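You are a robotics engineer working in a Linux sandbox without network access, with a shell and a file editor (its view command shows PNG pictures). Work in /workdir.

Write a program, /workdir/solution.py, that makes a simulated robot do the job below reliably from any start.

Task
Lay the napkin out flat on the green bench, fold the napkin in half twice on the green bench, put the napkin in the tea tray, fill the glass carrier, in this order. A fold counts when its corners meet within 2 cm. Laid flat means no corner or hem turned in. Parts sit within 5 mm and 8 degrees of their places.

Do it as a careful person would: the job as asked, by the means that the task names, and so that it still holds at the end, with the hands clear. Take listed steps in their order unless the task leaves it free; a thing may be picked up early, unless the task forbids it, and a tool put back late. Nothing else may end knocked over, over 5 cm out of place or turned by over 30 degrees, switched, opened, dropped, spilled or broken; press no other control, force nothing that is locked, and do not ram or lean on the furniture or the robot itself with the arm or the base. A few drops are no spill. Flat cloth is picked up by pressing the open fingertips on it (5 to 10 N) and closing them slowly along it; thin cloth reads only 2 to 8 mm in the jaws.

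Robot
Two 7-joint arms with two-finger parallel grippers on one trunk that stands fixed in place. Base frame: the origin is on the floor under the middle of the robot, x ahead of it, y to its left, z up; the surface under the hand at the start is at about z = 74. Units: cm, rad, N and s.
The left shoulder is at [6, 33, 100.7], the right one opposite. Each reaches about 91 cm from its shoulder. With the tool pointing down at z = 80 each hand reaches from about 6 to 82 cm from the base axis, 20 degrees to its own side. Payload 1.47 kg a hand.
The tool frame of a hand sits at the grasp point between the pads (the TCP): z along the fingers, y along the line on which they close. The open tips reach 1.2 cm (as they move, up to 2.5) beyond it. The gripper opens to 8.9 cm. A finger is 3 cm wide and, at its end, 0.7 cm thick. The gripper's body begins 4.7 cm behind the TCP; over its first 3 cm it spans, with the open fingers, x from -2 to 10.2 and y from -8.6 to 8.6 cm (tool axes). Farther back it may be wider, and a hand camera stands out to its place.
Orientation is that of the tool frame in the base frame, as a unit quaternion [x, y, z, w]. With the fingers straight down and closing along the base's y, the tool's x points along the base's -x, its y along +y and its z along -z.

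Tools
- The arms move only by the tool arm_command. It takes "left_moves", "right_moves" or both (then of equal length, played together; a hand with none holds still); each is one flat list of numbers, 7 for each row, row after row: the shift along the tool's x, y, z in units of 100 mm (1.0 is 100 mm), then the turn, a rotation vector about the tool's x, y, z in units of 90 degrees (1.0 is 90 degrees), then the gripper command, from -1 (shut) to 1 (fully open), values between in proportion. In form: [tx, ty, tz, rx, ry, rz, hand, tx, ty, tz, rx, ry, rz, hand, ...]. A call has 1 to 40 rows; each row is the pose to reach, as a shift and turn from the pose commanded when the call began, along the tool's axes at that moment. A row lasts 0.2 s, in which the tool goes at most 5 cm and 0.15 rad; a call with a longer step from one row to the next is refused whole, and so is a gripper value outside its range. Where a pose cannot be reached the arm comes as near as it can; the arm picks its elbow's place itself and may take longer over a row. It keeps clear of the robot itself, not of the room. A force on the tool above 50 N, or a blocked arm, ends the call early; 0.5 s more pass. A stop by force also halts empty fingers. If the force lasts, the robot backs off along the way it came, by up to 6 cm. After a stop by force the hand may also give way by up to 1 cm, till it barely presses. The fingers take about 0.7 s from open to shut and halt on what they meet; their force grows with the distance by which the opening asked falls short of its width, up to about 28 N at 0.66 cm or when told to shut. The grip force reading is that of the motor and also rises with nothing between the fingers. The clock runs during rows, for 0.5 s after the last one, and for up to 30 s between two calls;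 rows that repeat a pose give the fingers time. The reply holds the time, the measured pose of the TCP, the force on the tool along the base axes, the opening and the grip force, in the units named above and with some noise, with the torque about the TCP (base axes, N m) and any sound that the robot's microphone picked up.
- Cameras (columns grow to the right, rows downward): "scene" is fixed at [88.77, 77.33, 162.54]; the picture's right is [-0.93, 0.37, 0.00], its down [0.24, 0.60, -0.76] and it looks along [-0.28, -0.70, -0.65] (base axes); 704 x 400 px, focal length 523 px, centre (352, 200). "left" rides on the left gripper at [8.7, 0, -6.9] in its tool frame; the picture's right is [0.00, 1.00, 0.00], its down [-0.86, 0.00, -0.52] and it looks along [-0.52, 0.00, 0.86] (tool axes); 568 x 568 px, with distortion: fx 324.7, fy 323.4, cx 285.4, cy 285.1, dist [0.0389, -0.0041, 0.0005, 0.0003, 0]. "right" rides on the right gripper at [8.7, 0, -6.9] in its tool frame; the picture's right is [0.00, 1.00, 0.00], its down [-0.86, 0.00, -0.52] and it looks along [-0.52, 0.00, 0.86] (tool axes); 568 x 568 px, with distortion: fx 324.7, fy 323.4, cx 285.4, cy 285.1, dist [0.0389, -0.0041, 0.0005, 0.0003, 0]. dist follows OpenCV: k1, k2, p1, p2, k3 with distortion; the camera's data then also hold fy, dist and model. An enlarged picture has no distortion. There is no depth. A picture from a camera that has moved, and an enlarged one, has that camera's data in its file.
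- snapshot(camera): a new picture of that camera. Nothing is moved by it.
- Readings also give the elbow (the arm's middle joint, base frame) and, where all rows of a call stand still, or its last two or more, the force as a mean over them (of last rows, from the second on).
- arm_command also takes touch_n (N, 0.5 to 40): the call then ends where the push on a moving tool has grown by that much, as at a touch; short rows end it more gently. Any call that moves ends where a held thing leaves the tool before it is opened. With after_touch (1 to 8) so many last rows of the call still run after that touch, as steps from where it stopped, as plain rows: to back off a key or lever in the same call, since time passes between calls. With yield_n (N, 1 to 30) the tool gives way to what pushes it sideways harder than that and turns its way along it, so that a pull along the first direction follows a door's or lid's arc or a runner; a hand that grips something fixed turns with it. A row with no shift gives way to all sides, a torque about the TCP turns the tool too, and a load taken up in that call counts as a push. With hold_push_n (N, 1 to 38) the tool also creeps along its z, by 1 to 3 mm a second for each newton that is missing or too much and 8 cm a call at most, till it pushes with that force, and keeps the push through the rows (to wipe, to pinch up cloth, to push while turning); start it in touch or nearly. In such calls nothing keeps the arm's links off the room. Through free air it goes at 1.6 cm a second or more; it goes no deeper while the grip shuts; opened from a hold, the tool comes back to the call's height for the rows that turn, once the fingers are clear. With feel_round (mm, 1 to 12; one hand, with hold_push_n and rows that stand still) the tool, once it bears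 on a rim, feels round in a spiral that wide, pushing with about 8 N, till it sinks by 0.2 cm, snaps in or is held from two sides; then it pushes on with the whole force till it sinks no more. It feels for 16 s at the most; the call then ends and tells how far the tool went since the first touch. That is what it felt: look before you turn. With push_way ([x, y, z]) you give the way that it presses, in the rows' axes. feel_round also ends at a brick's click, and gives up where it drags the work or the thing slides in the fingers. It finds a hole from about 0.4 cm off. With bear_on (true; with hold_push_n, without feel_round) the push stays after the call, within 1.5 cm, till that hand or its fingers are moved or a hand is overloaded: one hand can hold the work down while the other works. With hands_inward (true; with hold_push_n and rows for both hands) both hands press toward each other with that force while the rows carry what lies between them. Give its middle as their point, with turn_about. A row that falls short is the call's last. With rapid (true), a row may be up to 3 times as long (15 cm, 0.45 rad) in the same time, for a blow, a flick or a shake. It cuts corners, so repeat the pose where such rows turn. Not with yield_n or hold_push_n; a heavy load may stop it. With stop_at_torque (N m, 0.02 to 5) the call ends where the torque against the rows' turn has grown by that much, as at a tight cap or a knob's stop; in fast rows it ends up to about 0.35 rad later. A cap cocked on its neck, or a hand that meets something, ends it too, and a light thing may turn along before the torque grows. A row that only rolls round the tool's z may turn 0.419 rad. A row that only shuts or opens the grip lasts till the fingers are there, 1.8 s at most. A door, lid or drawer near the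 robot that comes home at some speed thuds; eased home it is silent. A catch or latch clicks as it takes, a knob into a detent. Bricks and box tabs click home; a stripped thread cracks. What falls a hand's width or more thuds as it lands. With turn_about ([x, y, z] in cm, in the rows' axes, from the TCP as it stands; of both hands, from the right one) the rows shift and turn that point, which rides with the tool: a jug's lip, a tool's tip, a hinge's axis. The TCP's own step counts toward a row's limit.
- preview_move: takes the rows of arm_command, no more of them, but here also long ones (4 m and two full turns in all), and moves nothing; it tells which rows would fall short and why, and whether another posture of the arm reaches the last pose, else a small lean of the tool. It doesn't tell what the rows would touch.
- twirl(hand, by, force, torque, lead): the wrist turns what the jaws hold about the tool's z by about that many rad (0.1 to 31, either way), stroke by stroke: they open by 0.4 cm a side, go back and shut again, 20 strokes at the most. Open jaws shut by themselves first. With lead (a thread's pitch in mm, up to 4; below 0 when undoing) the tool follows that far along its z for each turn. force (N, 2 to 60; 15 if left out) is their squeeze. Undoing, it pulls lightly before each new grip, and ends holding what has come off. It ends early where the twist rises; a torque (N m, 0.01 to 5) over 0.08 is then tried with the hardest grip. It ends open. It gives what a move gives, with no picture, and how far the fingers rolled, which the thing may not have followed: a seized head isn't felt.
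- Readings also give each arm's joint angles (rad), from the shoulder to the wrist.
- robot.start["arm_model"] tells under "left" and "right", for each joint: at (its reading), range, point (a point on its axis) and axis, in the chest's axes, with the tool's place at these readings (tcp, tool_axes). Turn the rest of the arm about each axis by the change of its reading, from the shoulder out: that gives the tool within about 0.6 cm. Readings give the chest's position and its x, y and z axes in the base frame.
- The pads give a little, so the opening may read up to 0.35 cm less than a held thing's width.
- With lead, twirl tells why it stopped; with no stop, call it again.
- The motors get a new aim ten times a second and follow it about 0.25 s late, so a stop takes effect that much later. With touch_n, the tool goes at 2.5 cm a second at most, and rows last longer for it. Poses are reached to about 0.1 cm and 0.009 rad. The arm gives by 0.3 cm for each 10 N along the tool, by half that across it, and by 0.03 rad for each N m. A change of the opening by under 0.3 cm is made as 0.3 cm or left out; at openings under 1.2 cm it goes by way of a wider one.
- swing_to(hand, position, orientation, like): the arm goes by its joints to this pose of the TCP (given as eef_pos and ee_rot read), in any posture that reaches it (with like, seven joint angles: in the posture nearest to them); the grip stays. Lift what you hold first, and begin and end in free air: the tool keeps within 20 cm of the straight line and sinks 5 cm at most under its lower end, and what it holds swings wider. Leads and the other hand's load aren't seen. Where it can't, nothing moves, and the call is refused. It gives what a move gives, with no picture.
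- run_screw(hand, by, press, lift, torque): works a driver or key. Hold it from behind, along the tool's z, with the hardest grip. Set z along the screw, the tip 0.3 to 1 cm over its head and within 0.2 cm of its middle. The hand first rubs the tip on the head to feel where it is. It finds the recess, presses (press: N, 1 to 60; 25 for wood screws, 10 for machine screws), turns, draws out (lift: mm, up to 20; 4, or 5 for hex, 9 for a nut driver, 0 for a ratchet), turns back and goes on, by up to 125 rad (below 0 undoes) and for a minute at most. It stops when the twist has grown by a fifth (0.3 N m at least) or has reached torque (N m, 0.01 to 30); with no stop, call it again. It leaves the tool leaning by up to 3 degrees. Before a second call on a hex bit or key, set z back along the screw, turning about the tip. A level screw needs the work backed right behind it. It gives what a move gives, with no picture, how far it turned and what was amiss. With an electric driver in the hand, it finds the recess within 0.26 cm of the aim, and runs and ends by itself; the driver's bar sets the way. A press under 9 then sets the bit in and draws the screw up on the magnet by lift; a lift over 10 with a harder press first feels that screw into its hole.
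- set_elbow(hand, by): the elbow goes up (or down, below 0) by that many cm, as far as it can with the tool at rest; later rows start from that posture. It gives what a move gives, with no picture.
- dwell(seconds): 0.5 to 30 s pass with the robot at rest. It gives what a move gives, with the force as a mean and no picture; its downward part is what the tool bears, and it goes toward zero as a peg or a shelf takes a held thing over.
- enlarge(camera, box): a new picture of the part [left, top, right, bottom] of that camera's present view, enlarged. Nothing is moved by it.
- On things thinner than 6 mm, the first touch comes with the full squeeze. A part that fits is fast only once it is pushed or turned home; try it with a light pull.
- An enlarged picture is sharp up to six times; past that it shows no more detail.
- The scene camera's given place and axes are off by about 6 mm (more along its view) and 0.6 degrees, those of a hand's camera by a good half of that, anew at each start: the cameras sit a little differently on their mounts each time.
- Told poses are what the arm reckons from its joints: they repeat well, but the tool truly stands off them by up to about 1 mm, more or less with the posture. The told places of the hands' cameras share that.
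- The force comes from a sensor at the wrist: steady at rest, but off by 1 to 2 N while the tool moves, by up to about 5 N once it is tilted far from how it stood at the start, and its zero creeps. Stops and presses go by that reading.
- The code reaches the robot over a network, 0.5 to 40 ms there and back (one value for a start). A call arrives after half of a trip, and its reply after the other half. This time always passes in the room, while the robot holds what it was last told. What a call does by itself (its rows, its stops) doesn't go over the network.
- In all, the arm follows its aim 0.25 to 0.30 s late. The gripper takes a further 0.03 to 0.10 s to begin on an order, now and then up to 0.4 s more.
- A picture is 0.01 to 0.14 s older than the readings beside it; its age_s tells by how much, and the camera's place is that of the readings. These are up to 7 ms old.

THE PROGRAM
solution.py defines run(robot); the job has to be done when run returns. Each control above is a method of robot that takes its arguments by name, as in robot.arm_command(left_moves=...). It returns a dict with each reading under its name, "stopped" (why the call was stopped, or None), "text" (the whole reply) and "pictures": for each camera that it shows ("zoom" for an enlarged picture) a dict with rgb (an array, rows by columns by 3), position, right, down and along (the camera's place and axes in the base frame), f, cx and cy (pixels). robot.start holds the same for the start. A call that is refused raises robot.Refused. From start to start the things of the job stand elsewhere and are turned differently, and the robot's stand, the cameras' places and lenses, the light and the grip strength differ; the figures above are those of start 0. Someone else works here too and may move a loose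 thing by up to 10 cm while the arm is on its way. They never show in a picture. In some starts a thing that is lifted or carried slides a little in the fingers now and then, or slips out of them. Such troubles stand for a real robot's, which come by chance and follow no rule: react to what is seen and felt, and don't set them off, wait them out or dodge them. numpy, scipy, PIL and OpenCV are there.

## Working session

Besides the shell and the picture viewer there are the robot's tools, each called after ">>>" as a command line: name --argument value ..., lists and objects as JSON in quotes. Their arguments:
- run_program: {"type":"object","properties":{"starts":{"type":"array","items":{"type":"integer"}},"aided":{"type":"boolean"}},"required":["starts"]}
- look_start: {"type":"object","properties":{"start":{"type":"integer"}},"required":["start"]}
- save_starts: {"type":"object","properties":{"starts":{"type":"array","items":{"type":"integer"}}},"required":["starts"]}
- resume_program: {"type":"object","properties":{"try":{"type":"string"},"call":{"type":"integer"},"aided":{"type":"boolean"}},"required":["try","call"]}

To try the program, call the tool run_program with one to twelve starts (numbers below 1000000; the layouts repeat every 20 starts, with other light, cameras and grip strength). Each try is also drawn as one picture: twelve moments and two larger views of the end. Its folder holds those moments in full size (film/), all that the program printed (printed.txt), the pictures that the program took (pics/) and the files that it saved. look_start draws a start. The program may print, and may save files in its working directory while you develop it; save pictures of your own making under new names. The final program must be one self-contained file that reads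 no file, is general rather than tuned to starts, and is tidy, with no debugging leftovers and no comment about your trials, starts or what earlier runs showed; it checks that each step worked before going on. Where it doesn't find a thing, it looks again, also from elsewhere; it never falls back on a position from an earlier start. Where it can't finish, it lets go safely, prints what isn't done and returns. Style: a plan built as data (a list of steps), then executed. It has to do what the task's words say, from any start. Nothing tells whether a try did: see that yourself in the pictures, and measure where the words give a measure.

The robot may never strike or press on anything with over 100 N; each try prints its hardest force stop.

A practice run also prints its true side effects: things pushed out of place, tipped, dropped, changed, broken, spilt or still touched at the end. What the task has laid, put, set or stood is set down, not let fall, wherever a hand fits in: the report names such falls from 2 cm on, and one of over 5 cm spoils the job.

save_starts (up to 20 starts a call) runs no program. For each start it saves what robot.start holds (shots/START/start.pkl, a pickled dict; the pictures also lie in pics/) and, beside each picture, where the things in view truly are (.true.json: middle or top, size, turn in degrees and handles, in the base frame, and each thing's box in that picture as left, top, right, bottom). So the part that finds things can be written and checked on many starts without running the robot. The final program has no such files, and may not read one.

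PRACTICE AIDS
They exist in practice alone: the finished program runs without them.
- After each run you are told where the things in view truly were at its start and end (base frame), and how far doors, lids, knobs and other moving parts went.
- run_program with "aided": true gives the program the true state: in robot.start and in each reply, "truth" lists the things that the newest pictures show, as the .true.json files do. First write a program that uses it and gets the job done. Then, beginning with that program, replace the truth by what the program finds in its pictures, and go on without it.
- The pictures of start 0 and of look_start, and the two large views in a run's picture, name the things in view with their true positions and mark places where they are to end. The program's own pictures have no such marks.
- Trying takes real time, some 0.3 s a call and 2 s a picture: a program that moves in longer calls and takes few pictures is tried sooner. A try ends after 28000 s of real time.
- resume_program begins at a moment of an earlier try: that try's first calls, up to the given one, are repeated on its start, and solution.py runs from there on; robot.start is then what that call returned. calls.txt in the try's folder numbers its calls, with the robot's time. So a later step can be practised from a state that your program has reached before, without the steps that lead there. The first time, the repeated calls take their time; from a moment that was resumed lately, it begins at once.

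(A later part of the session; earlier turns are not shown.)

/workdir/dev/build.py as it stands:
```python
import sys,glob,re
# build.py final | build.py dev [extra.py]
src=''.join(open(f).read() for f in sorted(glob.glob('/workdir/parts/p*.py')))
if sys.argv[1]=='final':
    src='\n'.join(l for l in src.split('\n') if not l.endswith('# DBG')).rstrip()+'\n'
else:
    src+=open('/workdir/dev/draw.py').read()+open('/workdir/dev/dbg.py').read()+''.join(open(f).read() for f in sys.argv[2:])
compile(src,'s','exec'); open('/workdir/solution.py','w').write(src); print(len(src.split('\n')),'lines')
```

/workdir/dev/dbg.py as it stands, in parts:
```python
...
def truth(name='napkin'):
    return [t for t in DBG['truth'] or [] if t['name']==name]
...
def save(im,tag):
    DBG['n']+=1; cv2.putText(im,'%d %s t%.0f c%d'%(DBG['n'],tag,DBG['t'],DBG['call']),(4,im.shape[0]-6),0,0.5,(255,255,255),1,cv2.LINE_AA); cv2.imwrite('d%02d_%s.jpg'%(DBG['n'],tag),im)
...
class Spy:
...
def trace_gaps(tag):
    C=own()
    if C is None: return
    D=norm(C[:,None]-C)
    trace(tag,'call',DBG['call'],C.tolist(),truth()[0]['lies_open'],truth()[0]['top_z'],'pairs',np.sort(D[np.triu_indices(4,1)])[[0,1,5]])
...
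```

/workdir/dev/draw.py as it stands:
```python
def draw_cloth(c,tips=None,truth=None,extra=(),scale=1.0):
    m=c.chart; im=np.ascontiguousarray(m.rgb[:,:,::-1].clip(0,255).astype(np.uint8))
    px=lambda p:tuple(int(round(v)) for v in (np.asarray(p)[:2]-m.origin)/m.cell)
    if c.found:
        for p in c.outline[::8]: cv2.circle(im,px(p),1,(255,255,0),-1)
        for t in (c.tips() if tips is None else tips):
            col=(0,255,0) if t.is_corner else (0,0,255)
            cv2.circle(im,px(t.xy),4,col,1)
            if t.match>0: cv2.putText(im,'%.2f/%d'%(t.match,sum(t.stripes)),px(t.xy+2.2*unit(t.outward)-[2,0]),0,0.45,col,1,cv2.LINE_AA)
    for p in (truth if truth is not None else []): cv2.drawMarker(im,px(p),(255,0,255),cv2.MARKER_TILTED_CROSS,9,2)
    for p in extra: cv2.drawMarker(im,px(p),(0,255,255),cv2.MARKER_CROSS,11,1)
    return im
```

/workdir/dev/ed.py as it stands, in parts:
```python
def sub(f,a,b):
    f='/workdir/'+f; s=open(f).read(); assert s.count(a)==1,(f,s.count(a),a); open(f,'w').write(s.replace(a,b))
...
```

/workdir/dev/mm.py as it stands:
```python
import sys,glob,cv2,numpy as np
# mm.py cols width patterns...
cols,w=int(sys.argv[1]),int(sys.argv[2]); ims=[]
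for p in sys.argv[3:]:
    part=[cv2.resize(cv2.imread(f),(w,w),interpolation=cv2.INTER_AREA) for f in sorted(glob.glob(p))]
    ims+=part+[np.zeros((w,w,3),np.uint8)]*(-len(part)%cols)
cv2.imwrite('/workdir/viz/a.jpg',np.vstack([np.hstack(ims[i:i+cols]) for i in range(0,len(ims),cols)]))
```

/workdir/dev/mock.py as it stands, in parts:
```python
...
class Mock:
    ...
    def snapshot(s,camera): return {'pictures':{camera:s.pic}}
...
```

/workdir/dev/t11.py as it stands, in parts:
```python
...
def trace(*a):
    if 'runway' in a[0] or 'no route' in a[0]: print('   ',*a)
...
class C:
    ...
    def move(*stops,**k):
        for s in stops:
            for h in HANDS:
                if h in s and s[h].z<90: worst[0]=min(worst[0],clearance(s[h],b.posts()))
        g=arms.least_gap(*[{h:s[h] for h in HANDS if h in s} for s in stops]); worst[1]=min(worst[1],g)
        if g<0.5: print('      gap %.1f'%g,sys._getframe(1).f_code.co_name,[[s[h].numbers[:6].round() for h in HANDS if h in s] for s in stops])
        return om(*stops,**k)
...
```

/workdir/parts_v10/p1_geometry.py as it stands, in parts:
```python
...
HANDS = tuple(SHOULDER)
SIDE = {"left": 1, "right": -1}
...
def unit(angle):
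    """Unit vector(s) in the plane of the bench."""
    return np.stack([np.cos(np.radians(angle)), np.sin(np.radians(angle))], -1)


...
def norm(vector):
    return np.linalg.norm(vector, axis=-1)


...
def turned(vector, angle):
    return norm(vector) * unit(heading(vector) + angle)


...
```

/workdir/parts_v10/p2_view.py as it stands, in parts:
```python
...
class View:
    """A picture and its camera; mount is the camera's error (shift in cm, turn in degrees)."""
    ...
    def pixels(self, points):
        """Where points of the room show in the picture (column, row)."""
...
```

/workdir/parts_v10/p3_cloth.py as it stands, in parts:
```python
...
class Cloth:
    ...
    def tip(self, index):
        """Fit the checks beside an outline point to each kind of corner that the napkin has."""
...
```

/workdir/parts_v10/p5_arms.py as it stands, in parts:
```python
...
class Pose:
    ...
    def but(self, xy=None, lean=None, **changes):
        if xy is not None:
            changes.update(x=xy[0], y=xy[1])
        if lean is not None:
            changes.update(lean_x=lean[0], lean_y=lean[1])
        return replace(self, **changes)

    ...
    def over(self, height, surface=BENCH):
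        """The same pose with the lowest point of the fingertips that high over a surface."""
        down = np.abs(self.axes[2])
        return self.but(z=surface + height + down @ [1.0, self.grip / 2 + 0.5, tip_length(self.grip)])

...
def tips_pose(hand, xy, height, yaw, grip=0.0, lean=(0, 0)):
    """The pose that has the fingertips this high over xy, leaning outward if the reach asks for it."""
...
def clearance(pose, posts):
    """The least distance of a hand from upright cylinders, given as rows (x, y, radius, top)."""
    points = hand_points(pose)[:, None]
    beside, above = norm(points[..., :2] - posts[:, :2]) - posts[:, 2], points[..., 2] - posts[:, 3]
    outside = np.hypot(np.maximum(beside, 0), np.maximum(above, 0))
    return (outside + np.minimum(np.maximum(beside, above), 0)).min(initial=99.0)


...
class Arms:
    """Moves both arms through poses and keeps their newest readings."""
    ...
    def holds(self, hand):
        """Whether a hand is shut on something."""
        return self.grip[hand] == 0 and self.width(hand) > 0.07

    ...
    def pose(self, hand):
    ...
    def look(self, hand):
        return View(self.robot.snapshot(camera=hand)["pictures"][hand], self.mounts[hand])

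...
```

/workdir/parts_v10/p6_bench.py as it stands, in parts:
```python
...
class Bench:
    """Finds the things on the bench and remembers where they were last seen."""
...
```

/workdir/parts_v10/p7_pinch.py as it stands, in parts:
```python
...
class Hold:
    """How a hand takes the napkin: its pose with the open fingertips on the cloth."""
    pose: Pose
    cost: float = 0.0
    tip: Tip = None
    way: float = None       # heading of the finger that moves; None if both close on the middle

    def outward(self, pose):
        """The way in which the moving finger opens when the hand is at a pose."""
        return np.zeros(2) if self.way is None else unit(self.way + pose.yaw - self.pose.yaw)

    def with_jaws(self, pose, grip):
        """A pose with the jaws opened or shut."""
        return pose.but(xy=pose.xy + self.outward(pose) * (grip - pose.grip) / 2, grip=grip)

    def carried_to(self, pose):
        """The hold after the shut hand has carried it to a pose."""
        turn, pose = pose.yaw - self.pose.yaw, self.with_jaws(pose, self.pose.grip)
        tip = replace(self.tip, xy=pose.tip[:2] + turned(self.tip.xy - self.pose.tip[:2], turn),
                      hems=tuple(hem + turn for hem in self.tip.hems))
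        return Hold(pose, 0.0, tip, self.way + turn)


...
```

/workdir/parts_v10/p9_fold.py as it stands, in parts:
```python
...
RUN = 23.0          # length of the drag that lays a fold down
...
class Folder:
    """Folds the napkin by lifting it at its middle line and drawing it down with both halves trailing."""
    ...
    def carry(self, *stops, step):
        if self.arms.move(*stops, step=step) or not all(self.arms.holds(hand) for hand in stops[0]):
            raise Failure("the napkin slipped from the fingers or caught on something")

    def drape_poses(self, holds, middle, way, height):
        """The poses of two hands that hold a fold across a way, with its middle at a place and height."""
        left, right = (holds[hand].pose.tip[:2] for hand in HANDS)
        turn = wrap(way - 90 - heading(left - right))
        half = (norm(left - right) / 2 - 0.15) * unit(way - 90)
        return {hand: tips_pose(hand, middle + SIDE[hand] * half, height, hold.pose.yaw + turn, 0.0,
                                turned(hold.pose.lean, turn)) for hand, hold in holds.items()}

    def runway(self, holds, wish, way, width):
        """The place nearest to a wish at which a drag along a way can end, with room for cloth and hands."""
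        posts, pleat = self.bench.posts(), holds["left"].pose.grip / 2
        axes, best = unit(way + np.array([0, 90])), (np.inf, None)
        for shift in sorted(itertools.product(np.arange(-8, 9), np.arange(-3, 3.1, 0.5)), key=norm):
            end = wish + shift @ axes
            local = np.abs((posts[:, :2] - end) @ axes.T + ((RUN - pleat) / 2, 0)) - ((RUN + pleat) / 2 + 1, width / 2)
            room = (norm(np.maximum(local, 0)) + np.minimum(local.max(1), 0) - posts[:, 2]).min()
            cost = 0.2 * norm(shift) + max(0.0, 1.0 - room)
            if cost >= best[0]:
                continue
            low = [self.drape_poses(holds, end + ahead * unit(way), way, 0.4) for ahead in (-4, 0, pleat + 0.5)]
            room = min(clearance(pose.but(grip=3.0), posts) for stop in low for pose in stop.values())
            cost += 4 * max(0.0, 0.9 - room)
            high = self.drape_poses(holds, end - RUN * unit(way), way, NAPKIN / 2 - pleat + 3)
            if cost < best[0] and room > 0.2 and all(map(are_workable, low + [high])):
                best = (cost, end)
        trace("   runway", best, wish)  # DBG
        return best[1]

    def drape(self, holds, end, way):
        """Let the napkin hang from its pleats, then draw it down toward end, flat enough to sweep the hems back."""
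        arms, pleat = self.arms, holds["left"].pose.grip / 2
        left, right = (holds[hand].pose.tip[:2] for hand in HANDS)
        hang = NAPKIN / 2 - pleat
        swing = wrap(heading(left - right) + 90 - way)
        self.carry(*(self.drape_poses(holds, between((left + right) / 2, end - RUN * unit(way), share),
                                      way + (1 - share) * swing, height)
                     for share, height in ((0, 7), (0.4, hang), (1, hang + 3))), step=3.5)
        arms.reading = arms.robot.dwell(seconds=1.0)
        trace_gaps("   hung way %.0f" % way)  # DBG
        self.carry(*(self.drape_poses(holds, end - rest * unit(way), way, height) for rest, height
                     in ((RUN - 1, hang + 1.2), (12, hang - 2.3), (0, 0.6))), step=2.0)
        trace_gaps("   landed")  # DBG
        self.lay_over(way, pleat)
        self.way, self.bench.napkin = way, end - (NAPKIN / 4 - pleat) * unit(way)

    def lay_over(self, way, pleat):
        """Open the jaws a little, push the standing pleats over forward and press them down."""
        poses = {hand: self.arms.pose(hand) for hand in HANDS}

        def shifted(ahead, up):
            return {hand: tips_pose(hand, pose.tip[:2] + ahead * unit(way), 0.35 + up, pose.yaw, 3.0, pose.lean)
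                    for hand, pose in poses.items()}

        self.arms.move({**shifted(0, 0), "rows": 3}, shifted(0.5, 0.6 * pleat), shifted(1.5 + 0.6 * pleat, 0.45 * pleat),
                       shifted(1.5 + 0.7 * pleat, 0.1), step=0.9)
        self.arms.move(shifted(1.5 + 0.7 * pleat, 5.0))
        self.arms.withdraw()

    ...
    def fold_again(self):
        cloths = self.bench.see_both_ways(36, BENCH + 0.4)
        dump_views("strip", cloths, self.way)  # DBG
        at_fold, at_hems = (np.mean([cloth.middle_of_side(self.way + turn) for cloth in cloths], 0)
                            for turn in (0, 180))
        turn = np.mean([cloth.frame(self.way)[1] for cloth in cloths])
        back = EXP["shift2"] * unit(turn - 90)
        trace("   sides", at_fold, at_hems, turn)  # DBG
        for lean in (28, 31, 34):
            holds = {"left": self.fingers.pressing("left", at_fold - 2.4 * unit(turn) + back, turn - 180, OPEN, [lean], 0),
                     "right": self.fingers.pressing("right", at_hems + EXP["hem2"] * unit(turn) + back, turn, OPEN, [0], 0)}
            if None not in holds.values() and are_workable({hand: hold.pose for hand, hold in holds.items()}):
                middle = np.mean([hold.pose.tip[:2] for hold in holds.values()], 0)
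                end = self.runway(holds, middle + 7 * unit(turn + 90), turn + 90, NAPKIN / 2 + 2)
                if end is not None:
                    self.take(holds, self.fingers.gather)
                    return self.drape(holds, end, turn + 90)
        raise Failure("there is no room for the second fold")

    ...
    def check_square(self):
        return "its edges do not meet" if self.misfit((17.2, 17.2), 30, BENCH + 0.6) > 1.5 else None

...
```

```bash
cd /workdir; cat > dev/h9.py <<'EOF'
import sys,re,glob,numpy as np
np.set_printoptions(precision=1,suppress=True,linewidth=200,floatmode='fixed',sign=' ')
def C(l): return np.array(eval(re.search(r'\[\[.*?\]\]',l).group(0)))
U=lambda a:np.array([np.cos(np.radians(a)),np.sin(np.radians(a))])
for pat in sys.argv[1:]:
  for f in sorted(glob.glob('/workdir/runs/'+pat+'/log.txt')):
    L=open(f).read().split('\n'); strip=None; st={}
    for i,l in enumerate(L):
        w=l.split()
        if len(w)<2: continue
        if w[1] in('VARIANT',): print(f.split('/')[-2],l)
        if w[1]=='fold1': strip=C(l); st={}
        if w[1]=='sides': turn=float(w[-1])
        if strip is None: continue
        if w[1]=='hung' and w[2]=='way': way=float(w[3]); st['hung']=C(l)
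        if w[1] in('gathered','shut','landed') and '[[' in l and w[1] not in st: st[w[1]]=C(l); st['w'+w[1]]=l.split('call')[0].split(w[1])[1]
        if w[1]=='fold2' and 'hung' in st:
            F=C(l); u=U(way); ax=U(turn+180)
            s=strip[:,:2]@u; B=np.argsort(s)[2:]; T=np.argsort(s)[:2]
            # in = nearer to the bench in the strip
            key=lambda k:(strip[k,2]+st['gathered'][k,2]+st['shut'][k,2])
            Bi,Bo=sorted(B,key=key); Ti=[k for k in T if (k-Bi)%2==1][0]; To=[k for k in T if k!=Ti][0]
            o=[Bo,Bi,Ti,To]; c=lambda v:v-v.mean()
            print(f.split('/')[-2][:12].ljust(12),o,'strip out',np.array([s[Bi]-s[Bo],s[To]-s[Ti]]),'x',c(strip[o,:2]@ax),'| hung',c(-st['hung'][o,2]),'x',c(st['hung'][o,:2]@ax),'| end',c(-F[o,:2]@u),'x',c(F[o,:2]@ax),l.split()[-1],st['wshut'])
EOF
python3 dev/h9.py '053*' | sed 's/np.int64(\([0-9]\))/\1/g'
```

```text
053_start100 [0, 1, 2, 3] strip out [-0.6  0.3] x [-0.1  0.1  0.1 -0.0] | hung [ 0.9 -0.5 -0.5  0.0] x [ 0.6  0.4 -0.5 -0.5] | end [ 0.8 -1.1 -0.1  0.4] x [ 0.6  0.5 -0.6 -0.5] 1.9]  [0.32, 0.32] 
053_start81  [1, 0, 3, 2] strip out [ 0.9  0.0] x [-0.1 -0.1  0.1  0.2] | hung [-0.8  1.2  0.0 -0.5] x [ 0.2 -0.1 -0.2  0.2] | end [-1.6  1.2  0.2  0.1] x [ 1.1  0.1 -0.4 -0.7] 3.]  [0.32, 0.36] 
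053_start81  [2, 1, 0, 3] strip out [-0.3  0.8] x [ 0.1  0.1 -0.2 -0.0] | hung [-1.4  0.9  0.8 -0.4] x [ 3.4 -1.3 -3.5  1.4] | end [-3.3  0.2  4.0 -0.8] x [ 3.5 -1.5 -3.8  1.8] 10.31]  [0.72, 1.04] 
053_start82  [1, 0, 3, 2] strip out [ 0.2 -0.0] x [ 0.8 -1.9  0.1  1.0] | hung [-0.4  0.5  0.3 -0.3] x [ 0.8 -2.4 -0.2  1.7] | end [-3.2 -1.1  2.1  2.2] x [ 1.7 -0.0 -1.4 -0.3] 6.1]  [0.34, 0.23] 
053_start84  [1, 2, 3, 0] strip out [-0.1 -0.6] x [-2.0  0.3  1.1  0.6] | hung [ 1.0 -1.1 -0.8  1.0] x [-2.9  2.9  2.1 -2.2] | end [-3.6 -2.2 -0.9  6.6] x [-3.6  4.1  3.8 -4.3] 12.18]  [0.92, 0.96] 
053_start86  [2, 3, 0, 1] strip out [-0.4 -0.4] x [-0.2  0.1  0.5 -0.4] | hung [ 0.6 -0.4 -0.3  0.2] x [-0.1 -0.7  0.8  0.0] | end [-1.3 -1.6  1.3  1.5] x [-0.0 -0.0  0.4 -0.3] 3.11]  [0.45, 0.35] 
053_start94  [1, 0, 3, 2] strip out [ 0.1  0.7] x [ 0.1 -0.3 -0.3  0.5] | hung [-0.4  1.0  0.0 -0.6] x [ 0.4 -0.0 -0.6  0.3] | end [-0.6  1.2 -0.2 -0.6] x [ 1.0  0.2 -1.1 -0.2] 2.17]  [0.68, 0.33] 
053_start95  [2, 1, 0, 3] strip out [-0.3  0.8] x [-0.2 -0.3  0.3  0.1] | hung [ 0.1  0.1  0.1 -0.4] x [-0.7 -1.1  1.4  0.3] | end [-1.0 -0.6  1.0  0.6] x [-0.4 -2.3  1.8  0.9] 4.32]  [0.99, 0.29] 
053_start97  [1, 0, 3, 2] strip out [ 0.5  0.0] x [-0.1 -0.1 -0.1  0.3] | hung [-0.6  1.2 -0.3 -0.4] x [ 0.4  0.7 -1.0 -0.2] | end [-1.4  1.2  0.1  0.2] x [ 0.8  0.7 -1.0 -0.4] 2.61]  [0.33, 0.3] 
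053_start97  [2, 1, 0, 3] strip out [ 0.0  0.7] x [ 0.1  0.1 -0.0 -0.2] | hung [ 0.2  0.5  0.3 -1.0] x [-0.2 -0.5  0.5  0.3] | end [-0.9  0.0  0.9  0.0] x [ 0.1 -0.4  0.4 -0.1] 1.84]  [0.33, 0.22] 
053_start99  [1, 2, 3, 0] strip out [-0.7  0.4] x [-1.6  1.0  0.4  0.3] | hung [ 1.6 -0.4 -0.6 -0.6] x [-2.9  0.3  0.2  2.4] | end [-0.6 -0.9  0.9  0.7] x [-5.5  1.2  2.2  2.1] 7.85]  [1.15, 0.26] 
```

```bash
cd /workdir; cat > dev/mkrs.py <<'EOF'
# mkrs.py RUN_startS ... : writes dev/rs.py with the bench state of those runs
import sys,re
out={}
for name in sys.argv[1:]:
    L=[l for l in open(f'/workdir/runs/{name}/log.txt') if ' stock ' in l][-1]
    n=[float(v) for v in re.findall(r'-?\d+\.?\d*',L.split('stock')[1])]
    out[int(name.split('start')[1])]=n
open('/workdir/dev/rs.py','w').write('STOCK=%r\n'%out+'''
import os
def ticket():
    for i in range(999):
        try: os.close(os.open('/tmp/ticket_%d'%i,os.O_CREAT|os.O_EXCL)); return i
        except FileExistsError: pass
def restore(robot):
    robot=Spy(robot); arms=Arms(robot); b=Bench(arms); n=np.array(STOCK[int(os.getcwd().split('start')[-1])])
    arms.mounts={'left':n[:6],'right':n[6:12]}; b.tray=n[13:16]; b.carrier=n[16:19]; b.glasses=list(n[19:27].reshape(4,2)); b.front=n[-1]; b.known=True
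    b.napkin=np.array(truth()[0]['centre'][:2]); arms.aside['right']=b.tray[1]-4
    return arms,b
def shot(arms,hand,tag):
    save(np.ascontiguousarray(arms.look(hand).picture['rgb'][...,::-1]),'s_'+tag)
def zoom(arms,tag,at,half=60):
    c=View(arms.robot.snapshot(camera='scene')['pictures']['scene']).pixels(at).astype(int)
    im=arms.robot.enlarge(camera='scene',box=[int(v) for v in (c[0]-half,c[1]-half,c[0]+half,c[1]+half)])['pictures']['zoom']['rgb']
    save(np.ascontiguousarray(im[...,::-1]),'s_'+tag)
''')
EOF
python3 dev/mkrs.py 053_start97 053_start81 053_start100 053_start95 053_start94 053_start86; head -c 700 dev/rs.py; echo; grep -E " stock " runs/053_start97/log.txt; grep -E "fold1 call|MOVED|tray now" runs/053_start{95,94,86,97,81,100}/log.txt | cut -c1-200
cat > dev/r10.py <<'EOF'
EXP=dict(tries=9,until=1e9,shift1=0.0,shift2=0.4,hem2=0.8,push2=10,aside3=1.5,skew=0.6)
def run(robot):
    global trace_gaps
    arms,b=restore(robot); F=Folder(arms,b); F.way=180; plain=trace_gaps
    def spy(tag):
        plain(tag); t=tag.split()[0]
        if t in('gathered','shut','hung','landed'): shot(arms,'right',t); shot(arms,'left',t)
        if t in('hung',): zoom(arms,t,(arms.pose('left').place+arms.pose('right').place)/2-(0,0,8))
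    trace_gaps('fold1'); trace_gaps=spy
    F.fold_again(); trace_gaps=plain; F.check_square()
EOF
python3 dev/build.py dev dev/rs.py dev/r10.py; rm -f /tmp/ticket_*
```

```text
STOCK={97: [0.07, -0.21, -0.06, -0.01, -0.43, -0.1, -0.42, -0.08, -0.15, -0.24, 0.05, 0.19, 0.15, 47.51, -45.61, -23.4, 53.46, 12.0, -2.58, 40.22, 7.7, 31.73, 8.64, 41.56, 20.05, 31.43, 19.63, 23.93], 81: [0.42, -0.1, -0.3, 0.14, 0.29, 0.17, 0.35, 0.03, 0.49, -0.22, -0.14, -0.03, 0.03, 53.49, -45.44, 5.39, 61.25, 14.38, 2.13, 36.77, 6.36, 45.93, 8.89, 48.26, 19.32, 37.89, 19.55, 29.26], 100: [-0.09, -0.02, -0.17, -0.04, -0.08, 0.08, -0.42, 0.21, -0.3, -0.1, -0.37, -0.15, 0.04, 52.66, -53.07, -26.91, 59.68, 10.34, -3.58, 46.19, 1.45, 36.99, 4.33, 46.17, 10.19, 38.02, 15.09, 29.6], 95: [-0.28, 0.13, -0.05, 0.01, -0.4, 0.37, 0.22, -0.09, -0.2, -0.02, -0.06, 0.3, 0.04, 45.43, -47.17, -9.66, 55.7
17 stock {left: [0.07, -0.21, -0.06, -0.01, -0.43, -0.1], right: [-0.42, -0.08, -0.15, -0.24, 0.05, 0.19]} rms 0.15 [47.51 -45.61 -23.4] [53.46 12. -2.58] [[40.22, 7.7], [31.73, 8.64], [41.56, 20.05], [31.43, 19.63]] 23.93
runs/053_start95/log.txt:275 fold1 call 146 [[52.8, 4.2, 74.6], [52.6, -29.6, 74.6], [52.7, -29.9, 75.1], [52.6, 3.4, 74.5]] 0.52 75.5 pairs [0.59 0.83 34.1]
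runs/053_start94/log.txt:274 tray now [43.4 -59.37 14.05] [44.14 -59.45 13.9]
runs/053_start94/log.txt:328 tray now [44. -59.73 14.26] [43.4 -59.37 14.05]
runs/053_start94/log.txt:330 fold1 call 170 [[51.2, -45.0, 75.0], [51.6, -44.9, 75.1], [51.8, -12.2, 74.6], [51.0, -11.5, 74.2]] 0.5 75.6 pairs [0.42 1.14 33.51]
runs/053_start94/log.txt:489 MOVED glass carrier [53.0, -1.1, 80.7] 0 call 264
runs/053_start86/log.txt:506 fold1 call 298 [[50.2, -12.2, 75.2], [49.3, -11.8, 74.2], [49.8, -45.6, 74.3], [50.1, -45.2, 74.3]] 0.51 75.2 pairs [0.5 1.4 33.8]
runs/053_start97/log.txt:147 fold1 call 90 [[49.9, -30.5, 74.1], [49.9, -30.0, 74.2], [50.2, 3.5, 74.2], [49.8, 3.5, 74.1]] 0.5 75.5 pairs [0.41 0.51 34.]
runs/053_start97/log.txt:557 fold1 call 317 [[50.7, 5.1, 74.1], [49.8, -28.5, 74.1], [49.8, -28.5, 74.2], [50.5, 4.4, 74.2]] 0.51 75.5 pairs [0.1 0.73 33.61]
runs/053_start81/log.txt:168 fold1 call 101 [[52.0, -32.4, 74.1], [51.9, -31.5, 74.3], [48.8, 1.5, 74.2], [48.7, 1.5, 74.1]] 0.51 75.6 pairs [0.14 0.93 34.06]
runs/053_start81/log.txt:500 fold1 call 288 [[48.0, 3.2, 74.1], [51.7, -30.5, 74.1], [51.8, -30.8, 74.1], [48.3, 2.4, 74.4]] 0.51 75.4 pairs [0.32 0.91 34.21]
runs/053_start100/log.txt:185 fold1 call 99 [[51.2, -36.5, 74.2], [51.4, -35.9, 74.2], [50.3, -2.5, 74.1], [50.2, -2.8, 74.1]] 0.51 75.6 pairs [0.32 0.63 34.01]
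1997 lines
```

>>> resume_program --try "053_start97" --call 90 --aided true

```text
start 97: the program ran to its end; ended at 201 s after 31 calls; force stops 0; side effects: none; picture: runs/054_start97/film.png
truly, at the start (base frame, cm): napkin middle [47.0, -15.0, 76.1], its own corners [[48.4, -13.5, 74.1], [37.5, -20.2, 74.6], [41.4, -12.5, 75.2], [48.2, -17.6, 78.9]], 17% lying open; green bench top [64.8, -14.8, 74.0], turned -90.0 degrees; tea tray top [47.5, -45.7, 74.4], turned -113.0 degrees; glass carrier middle [53.5, 11.9, 80.7], turned -92.0 degrees; chai glass middle [32.0, 8.5, 78.0], turned -93.0 degrees; chai glass middle [31.6, 19.5, 78.0], turned -90.0 degrees; chai glass middle [40.4, 7.6, 78.0], turned -89.0 degrees; chai glass middle [41.7, 19.9, 78.0], turned -86.0 degrees; tea tray middle [47.5, -45.7, 75.1], turned -113.0 degrees
truly, at the end (base frame, cm): napkin middle [41.8, -15.8, 74.3], its own corners [[50.6, -7.0, 74.1], [51.1, -9.6, 74.1], [50.0, -7.9, 74.3], [49.4, -8.0, 74.2]], 26% lying open; green bench top [64.8, -14.8, 74.0], turned -90.0 degrees; tea tray top [47.5, -45.7, 74.4], turned -113.0 degrees; glass carrier middle [53.5, 11.9, 80.7], turned -92.0 degrees; chai glass middle [32.0, 8.5, 78.0], turned -93.0 degrees; chai glass middle [31.6, 19.5, 78.0], turned -90.0 degrees; chai glass middle [40.4, 7.6, 78.0], turned -89.0 degrees; chai glass middle [41.7, 19.9, 78.0], turned -86.0 degrees; tea tray middle [47.5, -45.7, 75.1], turned -113.0 degrees
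```

>>> resume_program --try "053_start95" --call 146 --aided true

```text
start 95: the program ran to its end; ended at 311 s after 28 calls; force stops 0; side effects: none; picture: runs/055_start95/film.png
truly, at the start (base frame, cm): napkin middle [47.0, -15.0, 76.1], its own corners [[48.4, -13.5, 74.1], [37.5, -20.2, 74.6], [41.4, -12.5, 75.2], [48.2, -17.6, 78.9]], 17% lying open; green bench top [64.8, -14.8, 74.0], turned -90.0 degrees; tea tray top [45.1, -46.8, 74.4], turned -100.0 degrees; glass carrier middle [55.8, 14.2, 80.7], turned -119.0 degrees; chai glass middle [31.6, 7.4, 78.0], turned -93.0 degrees; chai glass middle [30.9, 20.2, 78.0], turned -88.0 degrees; chai glass middle [41.6, 9.6, 78.0], turned -94.0 degrees; chai glass middle [40.4, 18.2, 78.0], turned -89.0 degrees; tea tray middle [45.1, -46.8, 75.1], turned -100.0 degrees
truly, at the end (base frame, cm): napkin middle [44.7, -15.3, 74.5], its own corners [[53.8, -7.0, 74.5], [51.5, -7.6, 74.1], [52.2, -8.4, 74.1], [53.1, -7.2, 74.8]], 26% lying open; green bench top [64.8, -14.8, 74.0], turned -90.0 degrees; glass carrier middle [55.8, 14.2, 80.7], turned -119.0 degrees; chai glass middle [31.6, 7.4, 78.0], turned -93.0 degrees; chai glass middle [30.9, 20.2, 78.0], turned -88.0 degrees; chai glass middle [41.6, 9.6, 78.0], turned -94.0 degrees; chai glass middle [40.4, 18.2, 78.0], turned -89.0 degrees; tea tray middle [44.6, -47.0, 75.1], turned -98.0 degrees
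```

```bash
cd /workdir; ls -lt --time-style=full-iso runs | head -4
```

```text
total 736
drwxr-xr-x 4 agent agent 4096 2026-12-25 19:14:00.242784737 +0000 055_start95
drwxr-xr-x 4 agent agent 4096 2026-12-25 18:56:15.518739829 +0000 054_start97
drwxr-xr-x 4 agent agent 4096 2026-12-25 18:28:55.610670661 +0000 053_start97
```

```bash
cd /workdir; cat runs/054_start97/log.txt runs/055_start95/log.txt | cut -c1-200; python3 dev/mm.py 5 380 'runs/054_start97/d*_s_*.jpg' 'runs/055_start95/d*_s_*.jpg'; tail -3 runs/054_start97/moves.txt | cut -c1-60;  head -2 runs/054_start97/moves.txt | cut -c1-60
```

```text
147 fold1 call 0 [[49.9, -30.5, 74.1], [49.9, -30.0, 74.2], [50.2, 3.5, 74.2], [49.8, 3.5, 74.1]] 0.5 75.5 pairs [0.41 0.51 34.]
154 sides [33.69 -12.7] [50.8 -13.24] 180.14
154 runway (0.2, [43.07, -20.57]) [43.07 -19.57]
174 gathered [1.85, 1.66] call 10 [[51.4, -25.9, 74.1], [51.4, -25.0, 74.2], [50.6, -0.5, 74.2], [50.3, -0.4, 74.1]] 0.39 77.4 pairs [0.33 0.91 25.52]
180 shut [0.37, 0.3] call 13 [[50.0, -26.4, 74.1], [50.1, -25.4, 74.2], [50.2, -0.5, 74.3], [49.9, -0.3, 74.2]] 0.38 77.5 pairs [0.37 1.01 26.1]
183 hung way 270 call 17 [[49.4, 4.2, 75.0], [49.9, 1.3, 76.7], [49.4, 3.8, 76.6], [48.3, 3.7, 76.3]] 0.06 92.4 pairs [1.14 1.65 3.4]
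188 landed call 22 [[50.4, -7.1, 74.1], [51.0, -9.7, 74.1], [49.9, -8.1, 74.3], [49.3, -8.2, 74.2]] 0.22 77.8 pairs [0.62 1.14 2.67]
201 seen area 291 whole True call 31 truth [[50.6, -7.0, 74.1], [51.1, -9.6, 74.1], [50.0, -7.9, 74.3], [49.4, -8.0, 74.2]] 0.26 76.1
201 fold2 call 31 [[50.6, -7.0, 74.1], [51.1, -9.6, 74.1], [50.0, -7.9, 74.3], [49.4, -8.0, 74.2]] 0.26 76.1 pairs [0.62 1.1 2.65]
201 frame [41.74 -15.49] 269.74 [16.68 17.6] area 0.25 mid [[41.8, -15.8, 74.3]]
275 fold1 call 0 [[52.8, 4.2, 74.6], [52.6, -29.6, 74.6], [52.7, -29.9, 75.1], [52.6, 3.4, 74.5]] 0.52 75.5 pairs [0.59 0.83 34.1]
280 sides [36.82 -13.74] [54.14 -13.08] 180.65
280 runway (0.0, [46.35, -20.]) [46.35 -20.]
292 gathered [1.8, 1.52] call 8 [[53.1, 0.1, 74.5], [53.8, -24.9, 74.4], [54.1, -25.1, 74.9], [52.9, -0.6, 74.6]] 0.39 77.9 pairs [0.62 0.73 25.22]
293 shut [0.35, 0.24] call 11 [[53.1, 0.1, 74.4], [53.1, -24.9, 74.5], [53.4, -25.1, 75.0], [52.8, -0.7, 74.6]] 0.38 78.0 pairs [0.62 0.88 25.21]
296 hung way 271 call 15 [[53.4, 5.8, 76.4], [51.3, 2.2, 76.5], [51.8, 1.4, 76.4], [52.5, 5.8, 76.7]] 0.08 92.6 pairs [0.95 0.95 4.68]
301 landed call 20 [[53.5, -7.2, 74.5], [51.2, -7.9, 74.1], [52.0, -8.6, 74.1], [52.7, -7.4, 74.8]] 0.21 78.5 pairs [0.88 1.06 2.44]
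311 seen area 287 whole True call 28 truth [[53.8, -7.0, 74.5], [51.5, -7.6, 74.1], [52.2, -8.4, 74.1], [53.1, -7.2, 74.8]] 0.26 76.9
311 fold2 call 28 [[53.8, -7.0, 74.5], [51.5, -7.6, 74.1], [52.2, -8.4, 74.1], [53.1, -7.2, 74.8]] 0.26 76.9 pairs [0.79 1.06 2.41]
311 frame [44.78 -15.69] 270.0 [16.84 17.56] area 0.25 mid [[44.7, -15.3, 74.5]]
28 197.5 real 536 l [35.2 -9.2 98.   2.4 28.6  2. ] w3.0 F[0
29 200.1 real 539 l [ 38.   36.  101.8  59.9  -0.2  -0.4] w3
30 201.2 real 540 r [ 36.5 -16.7  95.  180.2  16.2   0. ] w8
1 148.7 real 326 r [ 41.9  -6.5 101.   90.4   0.1 -15.8] w8.
3 150.7 real 329 r [ 41.8  -6.5 101.   90.3   0.3 -15.9] w8.
```

View /workdir/viz/a.jpg

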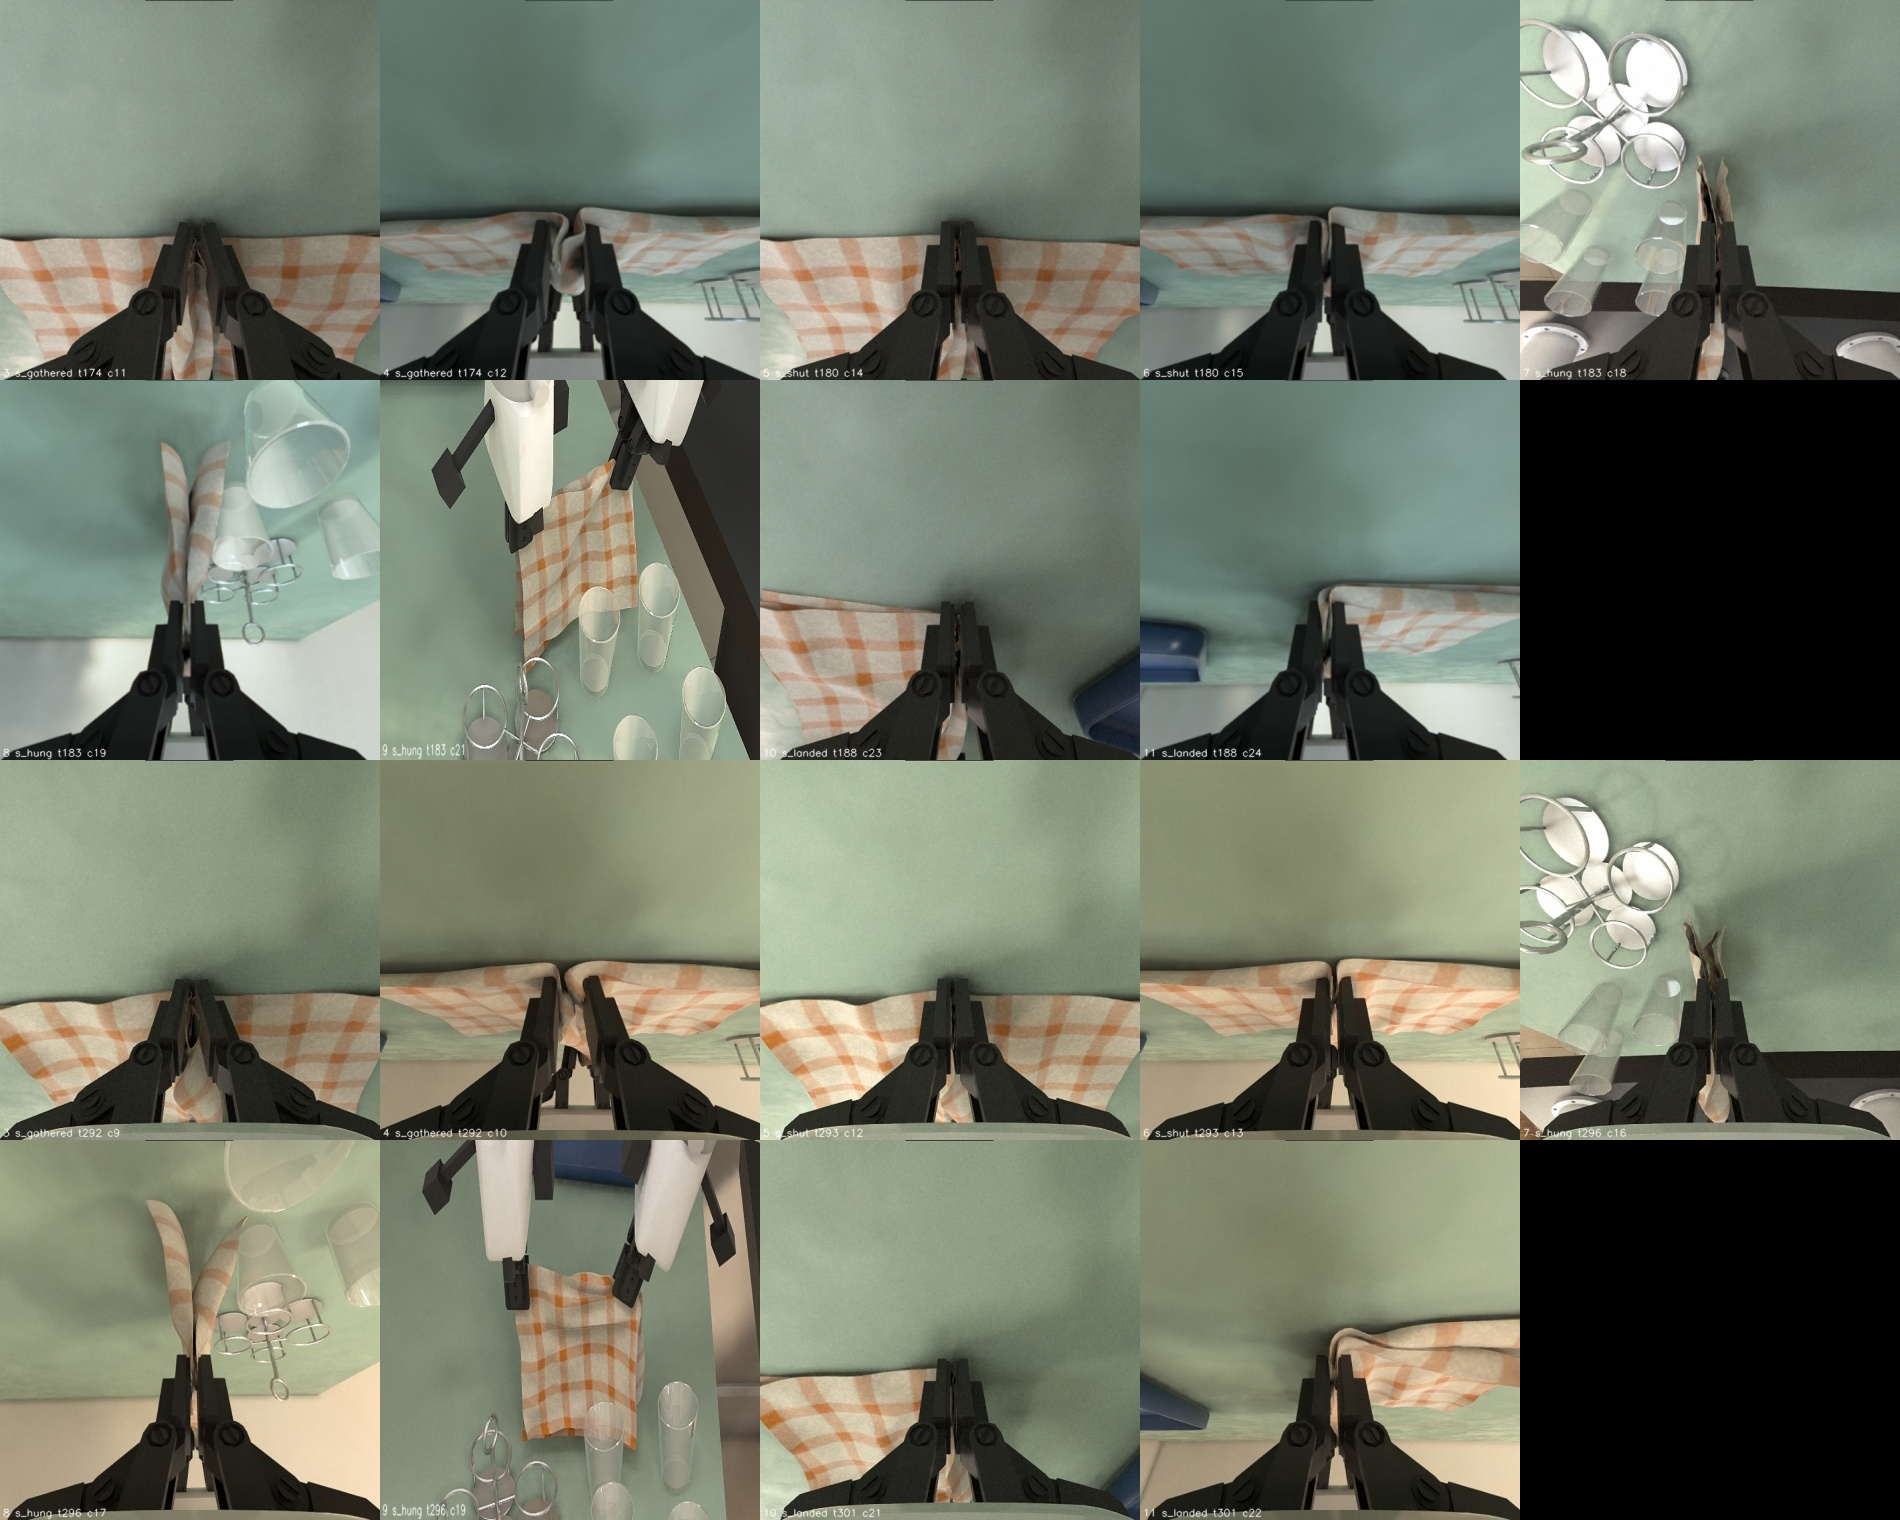

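```bash
cd /workdir; cat > /tmp/e.py <<'EOF'
exec(open('/workdir/dev/ed.py').read())
f='/workdir/parts/p9_fold.py'
sub(f,'''    def drape_poses(self, holds, middle, way, height):''','''    def drape_poses(self, holds, middle, way, height, trail=0.0):''')
sub(f,'''        half = (norm(left - right) / 2 - 0.15) * unit(way - 90)
        return {hand: tips_pose(hand, middle + SIDE[hand] * half, height, hold.pose.yaw + turn, 0.0,
                                turned(hold.pose.lean, turn)) for hand, hold in holds.items()}''','''        half = (norm(left - right) / 2 + EXP["taut"]) * unit(way - 90)
        return {hand: tips_pose(hand, middle + SIDE[hand] * half, height, hold.pose.yaw + turn, 0.0,
                                turned(hold.pose.lean, turn) - trail * hold.trail * unit(way))
                for hand, hold in holds.items()}''')
sub(f,'''            room = min(clearance(pose.but(grip=3.0), posts) for stop in low for pose in stop.values())
''','''            room = min(clearance(pose.but(grip=3.0), posts) for stop in low for pose in stop.values())
            low.append(self.drape_poses(holds, end, way, 0.4, 1))
            room = min(room, *(clearance(pose, posts) for pose in low[-1].values()))
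''')
sub(f,'''        self.carry(*(self.drape_poses(holds, end - rest * unit(way), way, height) for rest, height
                     in ((RUN - 1, hang + 1.2), (12, hang - 2.3), (0, 0.6))), step=2.0)
        trace_gaps("   landed")  # DBG
        self.lay_over(way, pleat)''','''        self.carry(*(self.drape_poses(holds, end - rest * unit(way), way, height, trail) for rest, height, trail
                     in ((RUN - 1, hang + 1.2, 0), (12, hang - 2.3, 0), (2, 1.6, 1), (0, 0.4, 1))), step=2.0)
        trace_gaps("   landed")  # DBG
        self.lay_over(self.drape_poses(holds, end, way, 0.4), way, pleat)''')
sub(f,'''    def lay_over(self, way, pleat):
        """Open the jaws a little, push the standing pleats over forward and press them down."""
        poses = {hand: self.arms.pose(hand) for hand in HANDS}

''','''    def lay_over(self, poses, way, pleat):
        """Open the jaws a little, push the standing pleats over forward and press them down."""
''')
sub(f,'''        self.arms.move({**shifted(0, 0), "rows": 3}, shifted(0.5, 0.6 * pleat), shifted(1.5 + 0.6 * pleat, 0.45 * pleat),
                       shifted(1.5 + 0.7 * pleat, 0.1), step=0.9)''','''        ajar = {hand: self.arms.pose(hand).but(grip=1.6).over(0.3) for hand in HANDS}
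        self.arms.move({**ajar, "rows": 3}, shifted(0, 0.1), shifted(0.5, 0.6 * pleat),
                       shifted(1.5 + 0.6 * pleat, 0.45 * pleat), shifted(1.5 + 0.7 * pleat, 0.1), step=0.9)''')
sub(f,'''                middle = np.mean([hold.pose.tip[:2] for hold in holds.values()], 0)
''','''                middle = np.mean([hold.pose.tip[:2] for hold in holds.values()], 0)
                holds["right"].trail = EXP["trail2"]
                for hold in holds.values():
                    hold.way = turn - 90 if EXP["asym"] else None
''')
sub('/workdir/parts/p7_pinch.py','''    way: float = None       # heading of the finger that moves; None if both close on the middle
''','''    way: float = None       # heading of the finger that moves; None if both close on the middle
    trail: float = 0.0      # how far the fingers lean back along the cloth as they lay it down
''')
EOF
python3 /tmp/e.py
cat > dev/r10.py <<'EOF'
EXP=dict(tries=9,until=1e9,shift1=0.0,shift2=0.2,hem2=1.1,push2=10,aside3=1.5,skew=0.6,taut=0.2,trail2=45,asym=1)
def run(robot):
    arms,b=restore(robot); F=Folder(arms,b); F.way=180; trace('VARIANT',EXP)
    F.arms.withdraw=lambda:None
    trace_gaps('fold1'); F.fold_again(); trace_gaps('fold2'); shot(arms,'right','end')
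EOF
python3 dev/build.py dev dev/rs.py dev/r10.py; cat dev/t11.py | head -40
```

```text
1992 lines
exec(open('/workdir/dev/mock.py').read())
import time
trace_gaps=trace_fold=dump_views=lambda *a:None
def trace(*a):
    if 'runway' in a[0] or 'no route' in a[0]: print('   ',*a)
class W:
    rows=(10,10); crossings=100
    def __init__(s,c,t): s.c,s.t=c,t
    def at(s,p): return s.c+np.array(p)@unit(s.t+np.array([0,90]))
class C:
    def __init__(s,mid,turn,size): s.m,s.t,s.s=mid,turn,np.array(size); s.weave=W(mid,turn)
    def frame(s,way): return s.m,s.t,s.s
    def middle_of_side(s,way): return s.m+s.s[0]/2*unit(way)
for n in map(int,sys.argv[1].split(',')) if len(sys.argv)>1 else range(20):
    r,arms,b=setup(n); F=Folder(arms,b); c,t=b.free_spot(); arms.aside['right']=b.tray[1]-4; print(n,c,t); t0=time.time()
    def look(cl): 
        arms.park('left'); b.view_pose('right',cl.m,36,270) and arms.travel({"right":b.view_pose("right",cl.m,36,270)}); b.see_both_ways=lambda *a:[cl,cl]
    om=arms.move; worst=[9,9]
    def move(*stops,**k):
        for s in stops:
            for h in HANDS:
                if h in s and s[h].z<90: worst[0]=min(worst[0],clearance(s[h],b.posts()))
        g=arms.least_gap(*[{h:s[h] for h in HANDS if h in s} for s in stops]); worst[1]=min(worst[1],g)
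        if g<0.5: print('      gap %.1f'%g,sys._getframe(1).f_code.co_name,[[s[h].numbers[:6].round() for h in HANDS if h in s] for s in stops])
        return om(*stops,**k)
    arms.move=move
    try:
        look(C(c,t,(33.5,33.5))); F.fold_once(); print('    worst',np.round(worst,1)); worst[:]=9,9
        look(C(b.napkin,F.way,(17,33.5))); F.fold_again(); print('    worst',np.round(worst,1),arms.pose('left').lean); worst[:]=9,9
        look(C(b.napkin,F.way,(17,17))); F.put_in_tray(); print('    worst',np.round(worst,1),arms.pose('right').lean,'%.0fs'%(time.time()-t0))
    except Failure as e: print('    FAIL',e)
Traceback (most recent call last):
  File "/tmp/e.py", line 3, in <module>
    sub(f,'''    def drape_poses(self, holds, middle, way, height):''','''    def drape_poses(self, holds, middle, way, height, trail=0.0):''')
    ~~~^^^^^^^^^^^^^^^^^^^^^^^^^^^^^^^^^^^^^^^^^^^^^^^^^^^^^^^^^^^^^^^^^^^^^^^^^^^^^^^^^^^^^^^^^^^^^^^^^^^^^^^^^^^^^^^^^^^^^^^^^^^^^^^^^^^^^^^^
  File "<string>", line 2, in sub
FileNotFoundError: [Errno 2] No such file or directory: '/workdir//workdir/parts/p9_fold.py'
```

>>> resume_program --try "053_start97" --call 90 --aided true

```text
start 97: the program ran to its end; ended at 182 s after 17 calls; force stops 0; side effects: none; picture: runs/056_start97/film.png
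truly, at the start (base frame, cm): napkin middle [47.0, -15.0, 76.1], its own corners [[48.4, -13.5, 74.1], [37.5, -20.2, 74.6], [41.4, -12.5, 75.2], [48.2, -17.6, 78.9]], 17% lying open; green bench top [64.8, -14.8, 74.0], turned -90.0 degrees; tea tray top [47.5, -45.7, 74.4], turned -113.0 degrees; glass carrier middle [53.5, 11.9, 80.7], turned -92.0 degrees; chai glass middle [32.0, 8.5, 78.0], turned -93.0 degrees; chai glass middle [31.6, 19.5, 78.0], turned -90.0 degrees; chai glass middle [40.4, 7.6, 78.0], turned -89.0 degrees; chai glass middle [41.7, 19.9, 78.0], turned -86.0 degrees; tea tray middle [47.5, -45.7, 75.1], turned -113.0 degrees
truly, at the end (base frame, cm): napkin middle [41.6, -16.0, 74.5], its own corners [[49.8, -6.9, 74.1], [51.1, -10.6, 74.1], [49.4, -7.9, 74.2], [48.6, -7.8, 74.2]], 25% lying open; green bench top [64.8, -14.8, 74.0], turned -90.0 degrees; glass carrier middle [53.5, 11.9, 80.7], turned -92.0 degrees; chai glass middle [32.0, 8.5, 78.0], turned -93.0 degrees; chai glass middle [31.6, 19.5, 78.0], turned -90.0 degrees; chai glass middle [40.4, 7.6, 78.0], turned -89.0 degrees; chai glass middle [41.7, 19.9, 78.0], turned -86.0 degrees; tea tray middle [47.5, -45.7, 75.1], turned -113.0 degrees
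```

>>> resume_program --try "053_start95" --call 146 --aided true

```text
start 95: the program ran to its end; ended at 305 s after 15 calls; force stops 0; side effects: none; picture: runs/057_start95/film.png
truly, at the start (base frame, cm): napkin middle [47.0, -15.0, 76.1], its own corners [[48.4, -13.5, 74.1], [37.5, -20.2, 74.6], [41.4, -12.5, 75.2], [48.2, -17.6, 78.9]], 17% lying open; green bench top [64.8, -14.8, 74.0], turned -90.0 degrees; tea tray top [45.1, -46.8, 74.4], turned -100.0 degrees; glass carrier middle [55.8, 14.2, 80.7], turned -119.0 degrees; chai glass middle [31.6, 7.4, 78.0], turned -93.0 degrees; chai glass middle [30.9, 20.2, 78.0], turned -88.0 degrees; chai glass middle [41.6, 9.6, 78.0], turned -94.0 degrees; chai glass middle [40.4, 18.2, 78.0], turned -89.0 degrees; tea tray middle [45.1, -46.8, 75.1], turned -100.0 degrees
truly, at the end (base frame, cm): napkin middle [44.8, -15.9, 74.4], its own corners [[54.6, -7.7, 74.5], [51.3, -8.3, 74.1], [52.5, -9.6, 74.1], [53.6, -8.0, 74.7]], 28% lying open; green bench top [64.8, -14.8, 74.0], turned -90.0 degrees; tea tray top [44.6, -47.0, 74.4], turned -98.0 degrees; glass carrier middle [55.8, 14.2, 80.7], turned -119.0 degrees; chai glass middle [31.6, 7.4, 78.0], turned -93.0 degrees; chai glass middle [30.9, 20.2, 78.0], turned -88.0 degrees; chai glass middle [41.6, 9.6, 78.0], turned -94.0 degrees; chai glass middle [40.4, 18.2, 78.0], turned -89.0 degrees; tea tray middle [44.6, -47.0, 75.1], turned -98.0 degrees
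```

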